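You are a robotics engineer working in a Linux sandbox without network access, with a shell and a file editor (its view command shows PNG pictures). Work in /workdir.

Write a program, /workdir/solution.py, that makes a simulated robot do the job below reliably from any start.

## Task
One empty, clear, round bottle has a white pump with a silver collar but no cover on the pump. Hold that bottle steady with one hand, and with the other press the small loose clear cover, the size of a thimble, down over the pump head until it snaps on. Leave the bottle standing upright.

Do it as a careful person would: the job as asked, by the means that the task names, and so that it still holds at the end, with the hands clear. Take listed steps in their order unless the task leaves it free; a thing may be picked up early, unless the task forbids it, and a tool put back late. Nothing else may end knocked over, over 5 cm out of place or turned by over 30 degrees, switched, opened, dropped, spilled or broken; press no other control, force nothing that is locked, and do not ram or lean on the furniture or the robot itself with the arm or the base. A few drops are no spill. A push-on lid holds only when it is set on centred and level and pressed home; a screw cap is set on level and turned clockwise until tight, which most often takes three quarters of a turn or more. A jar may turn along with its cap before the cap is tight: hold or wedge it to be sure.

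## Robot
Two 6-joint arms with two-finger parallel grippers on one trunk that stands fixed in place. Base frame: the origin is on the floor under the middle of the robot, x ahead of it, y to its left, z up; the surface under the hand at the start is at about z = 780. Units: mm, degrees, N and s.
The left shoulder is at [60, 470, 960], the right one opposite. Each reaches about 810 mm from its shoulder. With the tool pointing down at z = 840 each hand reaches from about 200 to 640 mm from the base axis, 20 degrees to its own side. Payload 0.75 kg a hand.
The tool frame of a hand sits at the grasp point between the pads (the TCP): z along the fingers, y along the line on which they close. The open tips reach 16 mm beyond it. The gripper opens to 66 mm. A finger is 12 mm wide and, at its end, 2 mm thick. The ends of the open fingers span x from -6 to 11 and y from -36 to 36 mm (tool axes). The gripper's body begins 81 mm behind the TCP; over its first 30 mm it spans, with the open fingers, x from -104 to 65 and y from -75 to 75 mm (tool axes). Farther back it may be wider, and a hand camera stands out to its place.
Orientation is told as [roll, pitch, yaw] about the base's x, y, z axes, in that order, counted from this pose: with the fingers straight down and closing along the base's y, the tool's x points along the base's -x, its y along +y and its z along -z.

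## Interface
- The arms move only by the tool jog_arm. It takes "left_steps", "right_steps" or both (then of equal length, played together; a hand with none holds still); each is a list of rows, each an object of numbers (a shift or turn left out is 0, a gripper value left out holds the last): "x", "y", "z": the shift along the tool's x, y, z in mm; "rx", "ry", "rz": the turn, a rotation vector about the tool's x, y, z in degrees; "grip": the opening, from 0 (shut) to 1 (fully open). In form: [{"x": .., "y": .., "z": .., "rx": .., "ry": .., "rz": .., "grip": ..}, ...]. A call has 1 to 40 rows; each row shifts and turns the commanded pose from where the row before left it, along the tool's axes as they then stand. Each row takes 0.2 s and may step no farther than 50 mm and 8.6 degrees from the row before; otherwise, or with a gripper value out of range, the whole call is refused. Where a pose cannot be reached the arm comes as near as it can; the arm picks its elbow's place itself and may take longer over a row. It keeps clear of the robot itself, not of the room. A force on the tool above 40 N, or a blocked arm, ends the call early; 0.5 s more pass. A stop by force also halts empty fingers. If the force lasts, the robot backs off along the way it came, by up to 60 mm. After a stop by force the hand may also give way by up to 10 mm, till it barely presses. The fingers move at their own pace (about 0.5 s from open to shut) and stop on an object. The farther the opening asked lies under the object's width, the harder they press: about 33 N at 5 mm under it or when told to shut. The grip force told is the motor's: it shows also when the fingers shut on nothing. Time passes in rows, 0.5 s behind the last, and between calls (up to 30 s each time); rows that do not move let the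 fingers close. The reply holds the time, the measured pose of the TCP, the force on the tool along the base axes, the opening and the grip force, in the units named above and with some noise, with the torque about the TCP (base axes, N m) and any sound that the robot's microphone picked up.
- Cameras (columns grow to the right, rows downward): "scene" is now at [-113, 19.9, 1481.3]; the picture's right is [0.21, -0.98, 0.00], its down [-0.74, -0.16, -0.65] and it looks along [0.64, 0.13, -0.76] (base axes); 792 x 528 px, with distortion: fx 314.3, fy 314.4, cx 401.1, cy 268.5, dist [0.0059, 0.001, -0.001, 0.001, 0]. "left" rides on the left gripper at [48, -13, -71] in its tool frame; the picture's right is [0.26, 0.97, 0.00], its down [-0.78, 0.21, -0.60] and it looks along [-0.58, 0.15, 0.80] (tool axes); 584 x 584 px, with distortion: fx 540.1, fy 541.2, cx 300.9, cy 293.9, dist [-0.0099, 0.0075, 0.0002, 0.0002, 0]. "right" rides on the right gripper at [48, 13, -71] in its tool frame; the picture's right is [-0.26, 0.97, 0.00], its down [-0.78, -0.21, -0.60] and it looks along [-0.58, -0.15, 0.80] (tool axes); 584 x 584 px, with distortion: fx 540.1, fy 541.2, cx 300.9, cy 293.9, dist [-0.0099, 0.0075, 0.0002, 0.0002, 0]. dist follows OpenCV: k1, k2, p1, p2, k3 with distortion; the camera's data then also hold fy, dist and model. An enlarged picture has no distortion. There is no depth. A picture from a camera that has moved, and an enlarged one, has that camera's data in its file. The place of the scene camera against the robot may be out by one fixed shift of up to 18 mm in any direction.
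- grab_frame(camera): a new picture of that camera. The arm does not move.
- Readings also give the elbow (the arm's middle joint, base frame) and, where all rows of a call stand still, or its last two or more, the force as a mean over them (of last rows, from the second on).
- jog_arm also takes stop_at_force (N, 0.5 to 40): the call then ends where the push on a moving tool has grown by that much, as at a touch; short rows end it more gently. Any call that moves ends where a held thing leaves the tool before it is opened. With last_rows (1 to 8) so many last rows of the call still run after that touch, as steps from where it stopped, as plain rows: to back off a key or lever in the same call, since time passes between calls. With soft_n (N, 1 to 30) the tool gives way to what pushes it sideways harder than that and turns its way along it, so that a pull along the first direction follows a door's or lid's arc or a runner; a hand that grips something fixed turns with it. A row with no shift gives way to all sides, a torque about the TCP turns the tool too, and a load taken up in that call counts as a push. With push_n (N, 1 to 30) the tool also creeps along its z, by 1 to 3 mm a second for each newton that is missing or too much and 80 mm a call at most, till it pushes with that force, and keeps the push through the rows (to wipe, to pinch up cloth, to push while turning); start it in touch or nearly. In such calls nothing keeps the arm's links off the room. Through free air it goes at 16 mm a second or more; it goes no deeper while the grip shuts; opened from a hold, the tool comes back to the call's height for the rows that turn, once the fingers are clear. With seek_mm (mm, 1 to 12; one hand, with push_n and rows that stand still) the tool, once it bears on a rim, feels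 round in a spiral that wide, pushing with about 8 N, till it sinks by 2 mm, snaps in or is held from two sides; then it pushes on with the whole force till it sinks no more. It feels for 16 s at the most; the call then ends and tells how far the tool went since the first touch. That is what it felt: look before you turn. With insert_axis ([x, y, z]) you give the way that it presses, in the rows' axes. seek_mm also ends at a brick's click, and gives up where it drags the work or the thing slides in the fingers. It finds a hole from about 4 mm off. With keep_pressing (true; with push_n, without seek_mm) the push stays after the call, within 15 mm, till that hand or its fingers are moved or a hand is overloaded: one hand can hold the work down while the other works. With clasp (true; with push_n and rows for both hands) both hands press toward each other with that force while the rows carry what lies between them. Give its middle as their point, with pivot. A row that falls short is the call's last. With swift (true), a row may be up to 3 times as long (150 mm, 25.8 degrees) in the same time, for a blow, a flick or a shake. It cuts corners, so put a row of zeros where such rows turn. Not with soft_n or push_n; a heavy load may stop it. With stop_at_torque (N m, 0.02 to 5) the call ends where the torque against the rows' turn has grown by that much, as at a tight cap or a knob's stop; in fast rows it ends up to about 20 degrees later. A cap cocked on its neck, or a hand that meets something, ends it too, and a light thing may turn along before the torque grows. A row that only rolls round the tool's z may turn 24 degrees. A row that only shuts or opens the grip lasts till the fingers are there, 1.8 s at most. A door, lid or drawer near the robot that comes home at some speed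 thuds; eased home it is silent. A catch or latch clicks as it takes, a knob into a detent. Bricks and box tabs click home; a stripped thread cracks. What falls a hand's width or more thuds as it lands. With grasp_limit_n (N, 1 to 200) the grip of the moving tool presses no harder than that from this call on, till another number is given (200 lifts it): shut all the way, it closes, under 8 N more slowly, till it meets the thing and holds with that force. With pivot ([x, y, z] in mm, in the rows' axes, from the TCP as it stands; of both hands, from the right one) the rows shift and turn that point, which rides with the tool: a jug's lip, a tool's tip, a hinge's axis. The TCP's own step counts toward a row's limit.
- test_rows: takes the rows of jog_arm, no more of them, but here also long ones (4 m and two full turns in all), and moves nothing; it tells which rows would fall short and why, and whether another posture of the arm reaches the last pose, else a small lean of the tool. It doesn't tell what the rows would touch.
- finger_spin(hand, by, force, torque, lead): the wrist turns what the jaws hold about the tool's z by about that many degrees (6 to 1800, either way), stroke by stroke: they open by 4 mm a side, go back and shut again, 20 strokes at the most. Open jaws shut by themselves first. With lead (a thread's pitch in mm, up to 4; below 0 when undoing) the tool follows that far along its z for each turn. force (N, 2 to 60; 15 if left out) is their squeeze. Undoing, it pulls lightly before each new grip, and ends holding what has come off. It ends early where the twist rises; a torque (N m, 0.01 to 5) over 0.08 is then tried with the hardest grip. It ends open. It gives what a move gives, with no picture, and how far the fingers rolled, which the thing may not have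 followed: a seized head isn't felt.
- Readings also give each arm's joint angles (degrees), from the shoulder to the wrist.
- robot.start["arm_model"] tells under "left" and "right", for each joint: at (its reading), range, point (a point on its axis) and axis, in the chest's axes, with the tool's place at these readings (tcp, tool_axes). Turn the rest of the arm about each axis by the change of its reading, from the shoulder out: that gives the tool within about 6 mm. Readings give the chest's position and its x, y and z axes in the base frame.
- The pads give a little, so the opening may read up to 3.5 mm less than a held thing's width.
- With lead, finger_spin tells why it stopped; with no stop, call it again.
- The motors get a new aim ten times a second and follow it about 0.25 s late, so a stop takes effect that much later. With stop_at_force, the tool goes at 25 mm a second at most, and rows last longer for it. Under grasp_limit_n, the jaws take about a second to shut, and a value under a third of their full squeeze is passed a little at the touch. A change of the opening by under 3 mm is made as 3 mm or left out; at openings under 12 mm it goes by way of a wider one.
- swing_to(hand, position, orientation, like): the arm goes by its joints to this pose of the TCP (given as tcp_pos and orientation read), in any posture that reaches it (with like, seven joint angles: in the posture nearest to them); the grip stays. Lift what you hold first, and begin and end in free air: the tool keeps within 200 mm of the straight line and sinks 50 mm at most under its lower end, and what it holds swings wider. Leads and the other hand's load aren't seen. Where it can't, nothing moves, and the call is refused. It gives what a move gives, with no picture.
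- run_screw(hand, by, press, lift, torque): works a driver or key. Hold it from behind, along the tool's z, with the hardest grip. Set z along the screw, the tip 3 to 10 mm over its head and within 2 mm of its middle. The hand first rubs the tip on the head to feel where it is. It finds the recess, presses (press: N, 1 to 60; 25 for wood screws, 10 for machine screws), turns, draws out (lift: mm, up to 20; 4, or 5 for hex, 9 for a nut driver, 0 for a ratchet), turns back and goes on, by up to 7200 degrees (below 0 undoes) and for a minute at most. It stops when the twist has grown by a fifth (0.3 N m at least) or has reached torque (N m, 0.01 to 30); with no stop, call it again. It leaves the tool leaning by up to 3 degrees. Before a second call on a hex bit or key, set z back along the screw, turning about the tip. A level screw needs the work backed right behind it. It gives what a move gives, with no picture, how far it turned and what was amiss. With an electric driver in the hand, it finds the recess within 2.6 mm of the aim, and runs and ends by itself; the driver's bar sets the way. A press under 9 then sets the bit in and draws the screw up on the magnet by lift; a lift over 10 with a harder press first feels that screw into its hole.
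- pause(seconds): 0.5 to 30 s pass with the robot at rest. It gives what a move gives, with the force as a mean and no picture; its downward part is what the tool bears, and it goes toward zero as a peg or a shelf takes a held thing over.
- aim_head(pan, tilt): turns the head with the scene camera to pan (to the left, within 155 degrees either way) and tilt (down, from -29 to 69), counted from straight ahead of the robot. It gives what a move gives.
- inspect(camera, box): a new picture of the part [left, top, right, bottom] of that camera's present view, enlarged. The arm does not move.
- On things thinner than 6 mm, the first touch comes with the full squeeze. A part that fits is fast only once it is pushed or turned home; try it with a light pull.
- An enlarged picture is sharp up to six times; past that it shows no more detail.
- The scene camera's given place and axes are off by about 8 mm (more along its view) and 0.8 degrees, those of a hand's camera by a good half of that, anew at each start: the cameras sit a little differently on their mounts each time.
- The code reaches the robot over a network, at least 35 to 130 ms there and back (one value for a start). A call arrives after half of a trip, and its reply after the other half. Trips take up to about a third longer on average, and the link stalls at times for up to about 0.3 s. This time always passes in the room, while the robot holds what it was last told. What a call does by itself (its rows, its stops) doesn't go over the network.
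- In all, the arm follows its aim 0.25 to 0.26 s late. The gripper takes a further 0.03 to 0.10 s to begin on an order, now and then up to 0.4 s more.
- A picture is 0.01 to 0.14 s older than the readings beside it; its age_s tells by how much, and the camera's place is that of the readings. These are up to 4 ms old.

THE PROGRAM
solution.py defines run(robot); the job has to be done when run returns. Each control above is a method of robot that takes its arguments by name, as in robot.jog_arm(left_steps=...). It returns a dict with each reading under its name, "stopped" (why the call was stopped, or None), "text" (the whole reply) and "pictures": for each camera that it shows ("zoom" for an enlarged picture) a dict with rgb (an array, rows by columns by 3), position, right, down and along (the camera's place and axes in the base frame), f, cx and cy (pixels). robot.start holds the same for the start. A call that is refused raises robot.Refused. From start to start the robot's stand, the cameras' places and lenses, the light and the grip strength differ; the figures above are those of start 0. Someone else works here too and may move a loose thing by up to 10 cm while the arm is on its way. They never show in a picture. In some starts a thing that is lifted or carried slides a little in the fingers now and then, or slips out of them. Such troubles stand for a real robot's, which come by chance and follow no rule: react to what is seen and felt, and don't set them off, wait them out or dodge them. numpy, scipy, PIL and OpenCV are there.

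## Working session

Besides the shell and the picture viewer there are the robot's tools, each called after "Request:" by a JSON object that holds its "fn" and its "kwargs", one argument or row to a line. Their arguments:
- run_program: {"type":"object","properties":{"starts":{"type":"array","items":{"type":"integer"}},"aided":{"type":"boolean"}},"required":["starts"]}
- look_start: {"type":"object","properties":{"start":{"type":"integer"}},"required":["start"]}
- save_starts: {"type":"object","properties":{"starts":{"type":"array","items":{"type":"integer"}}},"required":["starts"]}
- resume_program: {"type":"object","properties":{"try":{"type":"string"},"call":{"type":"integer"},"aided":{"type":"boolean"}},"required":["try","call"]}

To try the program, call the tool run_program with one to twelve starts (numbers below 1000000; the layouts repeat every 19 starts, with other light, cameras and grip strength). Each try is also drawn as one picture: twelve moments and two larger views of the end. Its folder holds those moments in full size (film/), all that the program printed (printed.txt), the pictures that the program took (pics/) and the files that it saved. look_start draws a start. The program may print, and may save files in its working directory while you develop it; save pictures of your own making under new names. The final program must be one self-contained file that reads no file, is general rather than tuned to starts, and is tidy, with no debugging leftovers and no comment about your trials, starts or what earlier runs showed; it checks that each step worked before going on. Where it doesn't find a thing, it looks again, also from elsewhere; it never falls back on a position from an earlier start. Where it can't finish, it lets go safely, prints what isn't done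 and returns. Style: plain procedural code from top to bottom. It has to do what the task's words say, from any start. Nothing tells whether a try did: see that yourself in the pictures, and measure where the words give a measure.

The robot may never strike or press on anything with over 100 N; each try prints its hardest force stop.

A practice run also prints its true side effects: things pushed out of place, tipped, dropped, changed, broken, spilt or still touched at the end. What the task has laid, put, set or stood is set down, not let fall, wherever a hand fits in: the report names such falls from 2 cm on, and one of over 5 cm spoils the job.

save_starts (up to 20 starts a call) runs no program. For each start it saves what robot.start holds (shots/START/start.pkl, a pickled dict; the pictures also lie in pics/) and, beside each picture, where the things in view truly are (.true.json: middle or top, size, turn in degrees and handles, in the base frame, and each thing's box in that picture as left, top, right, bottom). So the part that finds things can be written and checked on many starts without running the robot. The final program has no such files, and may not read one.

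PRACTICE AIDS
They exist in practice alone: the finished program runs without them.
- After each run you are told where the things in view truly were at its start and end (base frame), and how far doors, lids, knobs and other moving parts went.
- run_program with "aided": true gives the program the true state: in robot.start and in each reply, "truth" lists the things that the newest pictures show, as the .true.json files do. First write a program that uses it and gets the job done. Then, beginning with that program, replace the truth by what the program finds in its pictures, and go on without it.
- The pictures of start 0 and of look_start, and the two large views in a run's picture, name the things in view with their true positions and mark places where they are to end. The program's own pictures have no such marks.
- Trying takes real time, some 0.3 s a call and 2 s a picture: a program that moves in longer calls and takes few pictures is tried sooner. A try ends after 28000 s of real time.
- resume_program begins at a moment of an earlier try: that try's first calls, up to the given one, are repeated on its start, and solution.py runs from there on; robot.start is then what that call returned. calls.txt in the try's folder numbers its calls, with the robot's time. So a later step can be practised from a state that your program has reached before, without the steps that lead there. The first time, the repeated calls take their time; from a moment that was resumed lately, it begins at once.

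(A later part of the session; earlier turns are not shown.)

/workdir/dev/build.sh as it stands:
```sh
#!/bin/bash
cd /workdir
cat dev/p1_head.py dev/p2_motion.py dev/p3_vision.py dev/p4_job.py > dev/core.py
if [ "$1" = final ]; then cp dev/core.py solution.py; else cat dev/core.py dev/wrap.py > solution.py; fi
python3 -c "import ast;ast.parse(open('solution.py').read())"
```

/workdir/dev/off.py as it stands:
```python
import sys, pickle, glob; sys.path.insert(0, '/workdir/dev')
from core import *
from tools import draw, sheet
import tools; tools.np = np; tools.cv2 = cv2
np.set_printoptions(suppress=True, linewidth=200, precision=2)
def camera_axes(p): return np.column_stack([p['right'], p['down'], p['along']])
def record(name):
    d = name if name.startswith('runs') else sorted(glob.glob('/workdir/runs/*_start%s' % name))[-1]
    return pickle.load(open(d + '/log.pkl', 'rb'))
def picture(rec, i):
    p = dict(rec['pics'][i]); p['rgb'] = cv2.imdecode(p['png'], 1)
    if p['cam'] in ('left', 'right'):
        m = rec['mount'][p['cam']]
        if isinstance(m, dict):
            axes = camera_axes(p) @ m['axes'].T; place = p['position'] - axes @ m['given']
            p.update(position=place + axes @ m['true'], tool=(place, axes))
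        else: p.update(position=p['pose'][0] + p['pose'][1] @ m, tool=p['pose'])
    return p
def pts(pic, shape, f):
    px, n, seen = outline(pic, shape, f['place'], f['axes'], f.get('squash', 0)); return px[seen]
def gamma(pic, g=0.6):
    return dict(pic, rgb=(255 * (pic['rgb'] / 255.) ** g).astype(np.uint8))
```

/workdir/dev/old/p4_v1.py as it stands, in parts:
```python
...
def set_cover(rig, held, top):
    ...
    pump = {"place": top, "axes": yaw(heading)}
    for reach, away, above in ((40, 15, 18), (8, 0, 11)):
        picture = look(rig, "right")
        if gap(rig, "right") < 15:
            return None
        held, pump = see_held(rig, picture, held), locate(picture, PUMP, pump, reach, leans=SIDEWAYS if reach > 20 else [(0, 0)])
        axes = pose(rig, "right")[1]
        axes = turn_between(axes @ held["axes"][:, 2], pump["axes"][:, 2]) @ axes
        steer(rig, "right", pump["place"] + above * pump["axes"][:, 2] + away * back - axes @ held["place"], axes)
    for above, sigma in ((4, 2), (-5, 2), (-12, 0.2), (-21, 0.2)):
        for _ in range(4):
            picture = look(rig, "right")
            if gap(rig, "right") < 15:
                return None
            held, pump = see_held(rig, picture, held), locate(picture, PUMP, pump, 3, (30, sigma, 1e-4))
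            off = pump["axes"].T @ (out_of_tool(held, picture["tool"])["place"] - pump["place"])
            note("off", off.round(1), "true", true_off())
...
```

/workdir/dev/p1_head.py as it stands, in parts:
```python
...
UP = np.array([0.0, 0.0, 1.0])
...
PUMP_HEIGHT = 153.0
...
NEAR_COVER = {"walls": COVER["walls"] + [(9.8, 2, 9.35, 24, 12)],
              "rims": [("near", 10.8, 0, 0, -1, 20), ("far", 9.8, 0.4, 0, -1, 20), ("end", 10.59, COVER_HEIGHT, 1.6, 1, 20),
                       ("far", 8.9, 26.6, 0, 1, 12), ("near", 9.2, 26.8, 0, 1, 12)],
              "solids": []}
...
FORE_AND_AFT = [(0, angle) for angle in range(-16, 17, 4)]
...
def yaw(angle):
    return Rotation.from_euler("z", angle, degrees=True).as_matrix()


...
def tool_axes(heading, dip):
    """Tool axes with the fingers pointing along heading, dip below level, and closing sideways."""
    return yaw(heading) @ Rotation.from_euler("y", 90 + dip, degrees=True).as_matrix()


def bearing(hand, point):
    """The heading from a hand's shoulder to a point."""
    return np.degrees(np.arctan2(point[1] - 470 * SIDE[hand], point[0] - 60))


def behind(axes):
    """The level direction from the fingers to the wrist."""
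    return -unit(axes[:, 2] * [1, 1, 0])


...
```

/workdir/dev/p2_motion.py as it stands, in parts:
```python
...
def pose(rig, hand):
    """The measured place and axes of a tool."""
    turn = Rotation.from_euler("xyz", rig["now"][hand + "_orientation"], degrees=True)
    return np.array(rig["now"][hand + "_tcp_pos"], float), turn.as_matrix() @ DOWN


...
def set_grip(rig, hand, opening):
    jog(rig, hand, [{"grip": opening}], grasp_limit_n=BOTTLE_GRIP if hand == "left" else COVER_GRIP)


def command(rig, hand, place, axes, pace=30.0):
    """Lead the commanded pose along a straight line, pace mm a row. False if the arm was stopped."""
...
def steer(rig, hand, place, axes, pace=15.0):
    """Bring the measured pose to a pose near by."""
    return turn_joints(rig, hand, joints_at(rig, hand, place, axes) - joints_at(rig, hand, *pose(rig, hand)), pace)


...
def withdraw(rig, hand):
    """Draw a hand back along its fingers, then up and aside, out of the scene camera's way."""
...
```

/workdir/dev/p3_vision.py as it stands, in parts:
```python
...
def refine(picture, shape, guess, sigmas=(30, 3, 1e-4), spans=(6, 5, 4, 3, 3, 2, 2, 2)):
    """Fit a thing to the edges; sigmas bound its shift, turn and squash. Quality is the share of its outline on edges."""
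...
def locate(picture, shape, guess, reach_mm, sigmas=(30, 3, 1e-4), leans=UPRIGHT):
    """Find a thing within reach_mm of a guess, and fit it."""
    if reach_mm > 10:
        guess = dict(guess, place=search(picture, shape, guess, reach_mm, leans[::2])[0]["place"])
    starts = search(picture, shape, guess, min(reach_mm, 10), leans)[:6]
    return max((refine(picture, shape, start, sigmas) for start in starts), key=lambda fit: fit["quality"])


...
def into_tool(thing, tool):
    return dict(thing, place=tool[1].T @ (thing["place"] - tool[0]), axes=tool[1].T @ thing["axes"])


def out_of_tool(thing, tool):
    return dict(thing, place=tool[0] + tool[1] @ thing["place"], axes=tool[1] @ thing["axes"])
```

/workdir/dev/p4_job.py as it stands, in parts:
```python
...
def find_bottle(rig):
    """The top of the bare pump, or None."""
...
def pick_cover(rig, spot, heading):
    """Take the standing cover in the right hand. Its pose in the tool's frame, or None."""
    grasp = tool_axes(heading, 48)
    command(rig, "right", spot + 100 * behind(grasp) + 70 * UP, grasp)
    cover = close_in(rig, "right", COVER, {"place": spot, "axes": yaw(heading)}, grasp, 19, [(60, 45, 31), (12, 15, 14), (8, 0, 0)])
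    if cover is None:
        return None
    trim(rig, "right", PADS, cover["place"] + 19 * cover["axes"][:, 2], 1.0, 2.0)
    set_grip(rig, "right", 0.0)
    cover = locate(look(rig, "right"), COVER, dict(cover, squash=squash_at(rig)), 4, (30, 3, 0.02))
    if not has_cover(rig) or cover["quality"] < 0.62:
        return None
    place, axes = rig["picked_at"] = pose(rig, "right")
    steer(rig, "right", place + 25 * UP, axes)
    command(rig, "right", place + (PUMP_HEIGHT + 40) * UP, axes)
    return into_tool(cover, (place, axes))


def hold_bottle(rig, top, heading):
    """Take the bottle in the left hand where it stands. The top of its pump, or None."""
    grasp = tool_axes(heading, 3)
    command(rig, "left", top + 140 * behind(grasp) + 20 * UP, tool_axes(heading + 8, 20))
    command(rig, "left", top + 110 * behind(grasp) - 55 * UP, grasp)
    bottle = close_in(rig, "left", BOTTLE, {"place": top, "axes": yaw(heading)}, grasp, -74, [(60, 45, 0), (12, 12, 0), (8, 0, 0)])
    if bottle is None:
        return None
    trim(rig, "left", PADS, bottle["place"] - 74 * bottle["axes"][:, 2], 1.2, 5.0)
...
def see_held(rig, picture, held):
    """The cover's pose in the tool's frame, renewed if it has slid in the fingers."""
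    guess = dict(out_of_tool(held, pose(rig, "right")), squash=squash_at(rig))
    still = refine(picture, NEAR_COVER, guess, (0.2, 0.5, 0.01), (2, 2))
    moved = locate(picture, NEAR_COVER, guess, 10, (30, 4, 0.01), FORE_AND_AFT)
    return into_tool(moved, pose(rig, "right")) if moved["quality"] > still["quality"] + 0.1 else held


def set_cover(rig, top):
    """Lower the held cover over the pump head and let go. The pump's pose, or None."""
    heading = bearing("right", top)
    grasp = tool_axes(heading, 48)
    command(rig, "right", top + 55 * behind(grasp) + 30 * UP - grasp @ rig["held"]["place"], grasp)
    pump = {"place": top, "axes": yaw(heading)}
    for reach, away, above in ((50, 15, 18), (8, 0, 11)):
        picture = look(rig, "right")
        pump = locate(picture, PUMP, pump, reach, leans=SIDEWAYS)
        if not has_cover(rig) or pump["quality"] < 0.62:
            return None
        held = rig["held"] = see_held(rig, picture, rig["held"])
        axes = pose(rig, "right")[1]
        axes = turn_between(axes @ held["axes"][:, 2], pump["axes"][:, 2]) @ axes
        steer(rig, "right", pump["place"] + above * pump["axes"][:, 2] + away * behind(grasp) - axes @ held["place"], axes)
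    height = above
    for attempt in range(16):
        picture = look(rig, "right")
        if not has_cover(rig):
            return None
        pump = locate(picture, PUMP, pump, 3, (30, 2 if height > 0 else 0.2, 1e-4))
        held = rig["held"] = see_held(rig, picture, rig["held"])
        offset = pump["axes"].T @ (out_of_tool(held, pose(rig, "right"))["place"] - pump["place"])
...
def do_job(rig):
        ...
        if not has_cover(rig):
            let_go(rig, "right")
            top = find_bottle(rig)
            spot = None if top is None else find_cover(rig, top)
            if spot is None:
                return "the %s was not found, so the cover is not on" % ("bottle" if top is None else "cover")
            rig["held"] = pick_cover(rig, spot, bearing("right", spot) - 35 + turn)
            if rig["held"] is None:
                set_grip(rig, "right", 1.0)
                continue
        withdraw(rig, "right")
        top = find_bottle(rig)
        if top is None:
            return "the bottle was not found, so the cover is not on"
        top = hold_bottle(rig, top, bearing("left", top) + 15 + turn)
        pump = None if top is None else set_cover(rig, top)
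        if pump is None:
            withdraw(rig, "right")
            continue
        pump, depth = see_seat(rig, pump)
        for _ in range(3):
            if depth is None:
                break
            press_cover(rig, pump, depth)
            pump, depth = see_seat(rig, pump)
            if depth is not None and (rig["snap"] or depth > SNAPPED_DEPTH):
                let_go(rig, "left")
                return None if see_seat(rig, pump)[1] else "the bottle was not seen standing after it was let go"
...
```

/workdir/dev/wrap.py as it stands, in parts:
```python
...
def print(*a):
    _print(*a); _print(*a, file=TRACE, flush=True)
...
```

View /tmp/m.png

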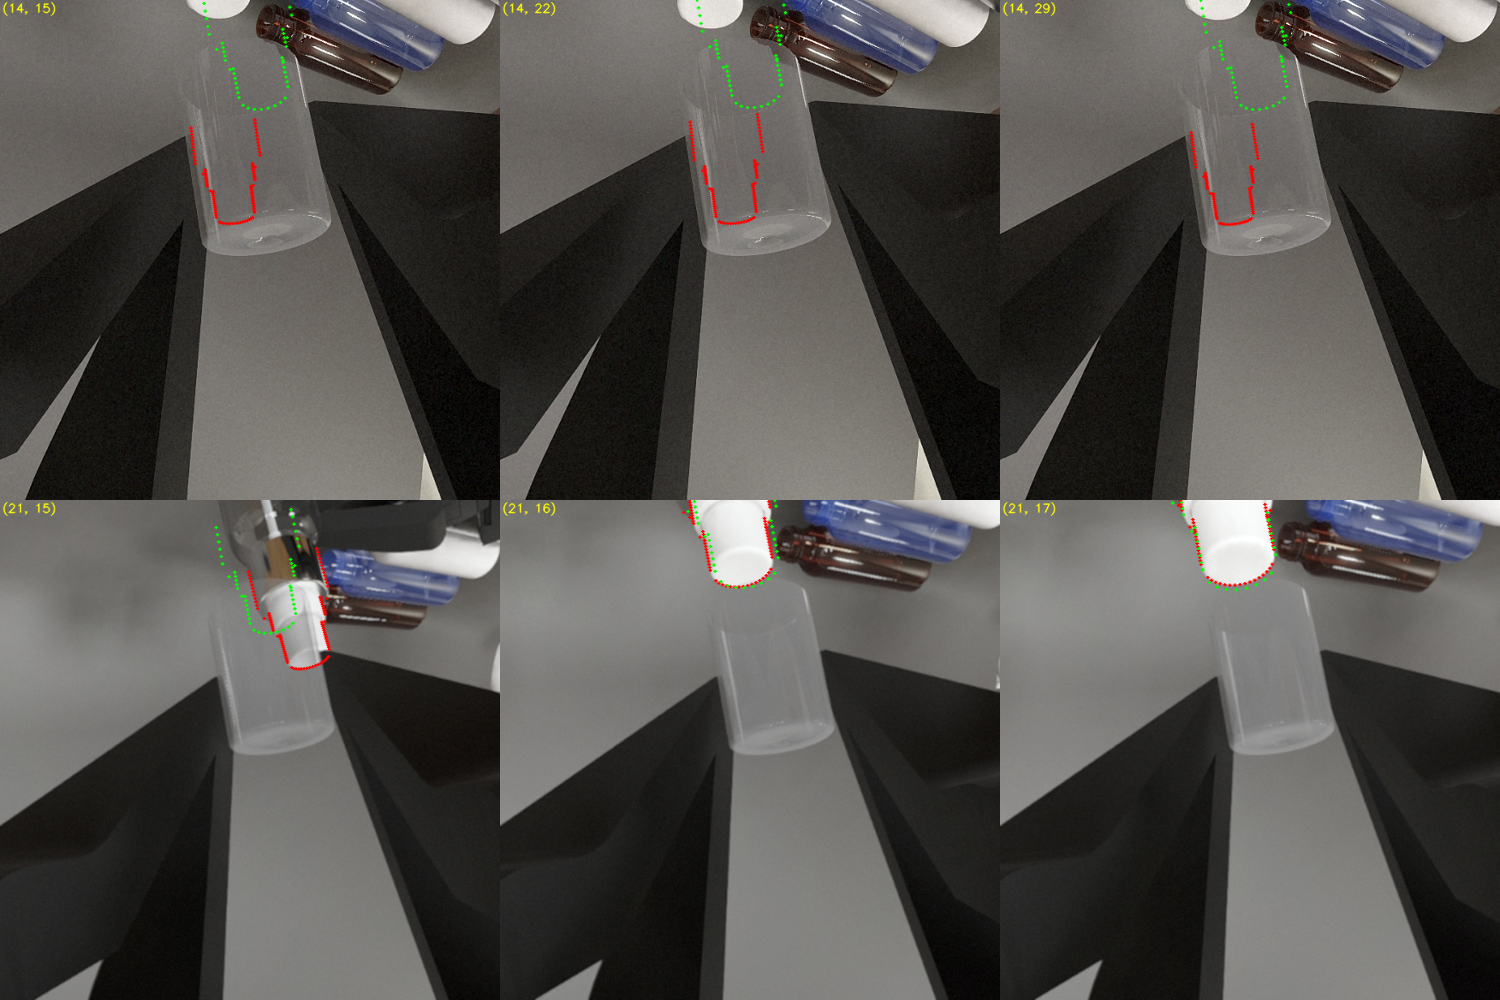

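```bash
cd /workdir && cat > /tmp/a.py <<'E'
import sys; sys.path.insert(0,'/workdir/dev')
from off import *
r=record('runs/013_start21')
f0=[f for f in r['fits'] if f[1]=='COVER'][-1]; held=into_tool(f0[5],picture(r,f0[0])['tool'])
ims=[];lab=[]
for f in [f for f in r['fits'] if f[1]=='NEAR_COVER']:
    p=picture(r,f[0]); h=into_tool(f[5],p['tool'])
    st=refine(p,NEAR_COVER,f[2],(0.2,0.5,0.01),(2,2))
    print(f[0],(held['axes'].T@(h['place']-held['place'])).round(2),np.degrees(held['axes'].T@h['axes'][:,2])[:2].round(1),'q %.2f still %.2f sq %.3f'%(f[5]['quality'],st['quality'],f[5]['squash']),p['gap'])
r=record('runs/013_start14')
f0=[f for f in r['fits'] if f[1]=='COVER'][-1]; held=into_tool(f0[5],picture(r,f0[0])['tool'])
for f in [f for f in r['fits'] if f[1]=='PUMP']:
    p=picture(r,f[0]); g=locate(p,NEAR_COVER,dict(out_of_tool(held,p['tool']),squash=0.03),10,(30,4,0.01),FORE_AND_AFT); h=into_tool(g,p['tool'])
    print(f[0],(held['axes'].T@(h['place']-held['place'])).round(2),np.degrees(held['axes'].T@h['axes'][:,2])[:2].round(1),'q %.2f'%g['quality'])
E
python3 /tmp/a.py
```

```text
15 [ 1.45 -0.09 -6.93] [-0.   0.4] q 0.66 still 0.28 sq 0.049 19.9
16 [ 1.28 -0.18 -6.89] [0.2 0.6] q 0.58 still 0.57 sq 0.051 19.9
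17 [ 1.36 -0.2  -6.89] [0.2 0.5] q 0.59 still 0.58 sq 0.050 19.9
18 [ 1.44  0.01 -6.84] [0.2 0.3] q 0.59 still 0.58 sq 0.002 21.0
19 [ 1.45 -0.09 -6.89] [0.  0.5] q 0.58 still 0.57 sq 0.002 21.0
20 [ 2.8  -0.24 -7.3 ] [-2.7  0.9] q 0.58 still 0.58 sq -0.004 21.0
21 [ 2.6  -0.3  -7.18] [-2.7  0.9] q 0.57 still 0.57 sq -0.001 21.0
22 [ 1.85 -0.21 -7.03] [0.2 0.6] q 0.58 still 0.56 sq -0.002 21.0
23 [ 2.55 -0.24 -7.16] [0.4 0.5] q 0.56 still 0.55 sq -0.011 21.0
24 [ 1.59 -0.3  -7.05] [0.1 0.7] q 0.67 still 0.66 sq -0.000 21.0
15 [-0.08 -0.03  0.05] [-0.7 -0.3] q 0.64
22 [-0.09  0.08  0.08] [-0.7 -0.4] q 0.66
29 [-0.11  0.07  0.08] [-0.7 -0.4] q 0.66
36 [-0.08  0.03  0.14] [-0.8 -0.5] q 0.65
43 [-0.07  0.03  0.19] [-0.8 -0.5] q 0.67
50 [-0.21  0.07  0.09] [-0.6 -0.5] q 0.63
```

```bash
cd /workdir && python3 - <<'E'
s=open('dev/p4_job.py').read()
s=s.replace('''    steer(rig, "right", place + 25 * UP, axes)
    command(rig, "right", place + (PUMP_HEIGHT + 40) * UP, axes)
    return into_tool(cover, (place, axes))
''','''    steer(rig, "right", place + 25 * UP, axes)
    return into_tool(cover, (place, axes))


def stand_by(rig, top):
    """Carry the cover up, and then to a place short of the pump from which the right camera sees it."""
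    place, axes = pose(rig, "right")
    grasp = tool_axes(bearing("right", top), 48)
    goal = top + 120 * behind(grasp) + 45 * UP - grasp @ rig["held"]["place"]
    if place[2] < goal[2] - 20:
        command(rig, "right", np.r_[place[:2], goal[2]], axes)
    command(rig, "right", goal, grasp)
''')
s=s.replace('''    heading = bearing("right", top)
    grasp = tool_axes(heading, 48)
    command(rig, "right", top + 55 * behind(grasp) + 30 * UP - grasp @ rig["held"]["place"], grasp)
    pump = {"place": top, "axes": yaw(heading)}
    for reach, away, above in ((50, 15, 18), (8, 0, 11)):
''','''    stand_by(rig, top)
    back = behind(pose(rig, "right")[1])
    pump = {"place": top, "axes": yaw(bearing("right", top))}
    for reach, away, above in ((70, 35, 13), (14, 0, 10)):
''')
s=s.replace("away * behind(grasp) - axes @ held","away * back - axes @ held")
s=s.replace("guess, 10, (30, 4, 0.01), FORE_AND_AFT)","guess, 14, (30, 4, 0.01), FORE_AND_AFT)")
s=s.replace('''                set_grip(rig, "right", 1.0)
                continue
        withdraw(rig, "right")
        top = find_bottle(rig)
''','''                set_grip(rig, "right", 1.0)
                continue
            stand_by(rig, top)
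        top = find_bottle(rig)
''')
s=s.replace('''        top = hold_bottle(rig, top, bearing("left", top) + 15 + turn)
        pump = None if top is None else set_cover(rig, top)
        if pump is None:
            withdraw(rig, "right")
            continue
''','''        held_top = hold_bottle(rig, top, bearing("left", top) + 15 + turn)
        pump = None if held_top is None else set_cover(rig, (top + held_top) / 2)
        if pump is None:
            stand_by(rig, top)
            continue
''')
open('dev/p4_job.py','w').write(s)
E
dev/build.sh
```

```text
(no output)
```

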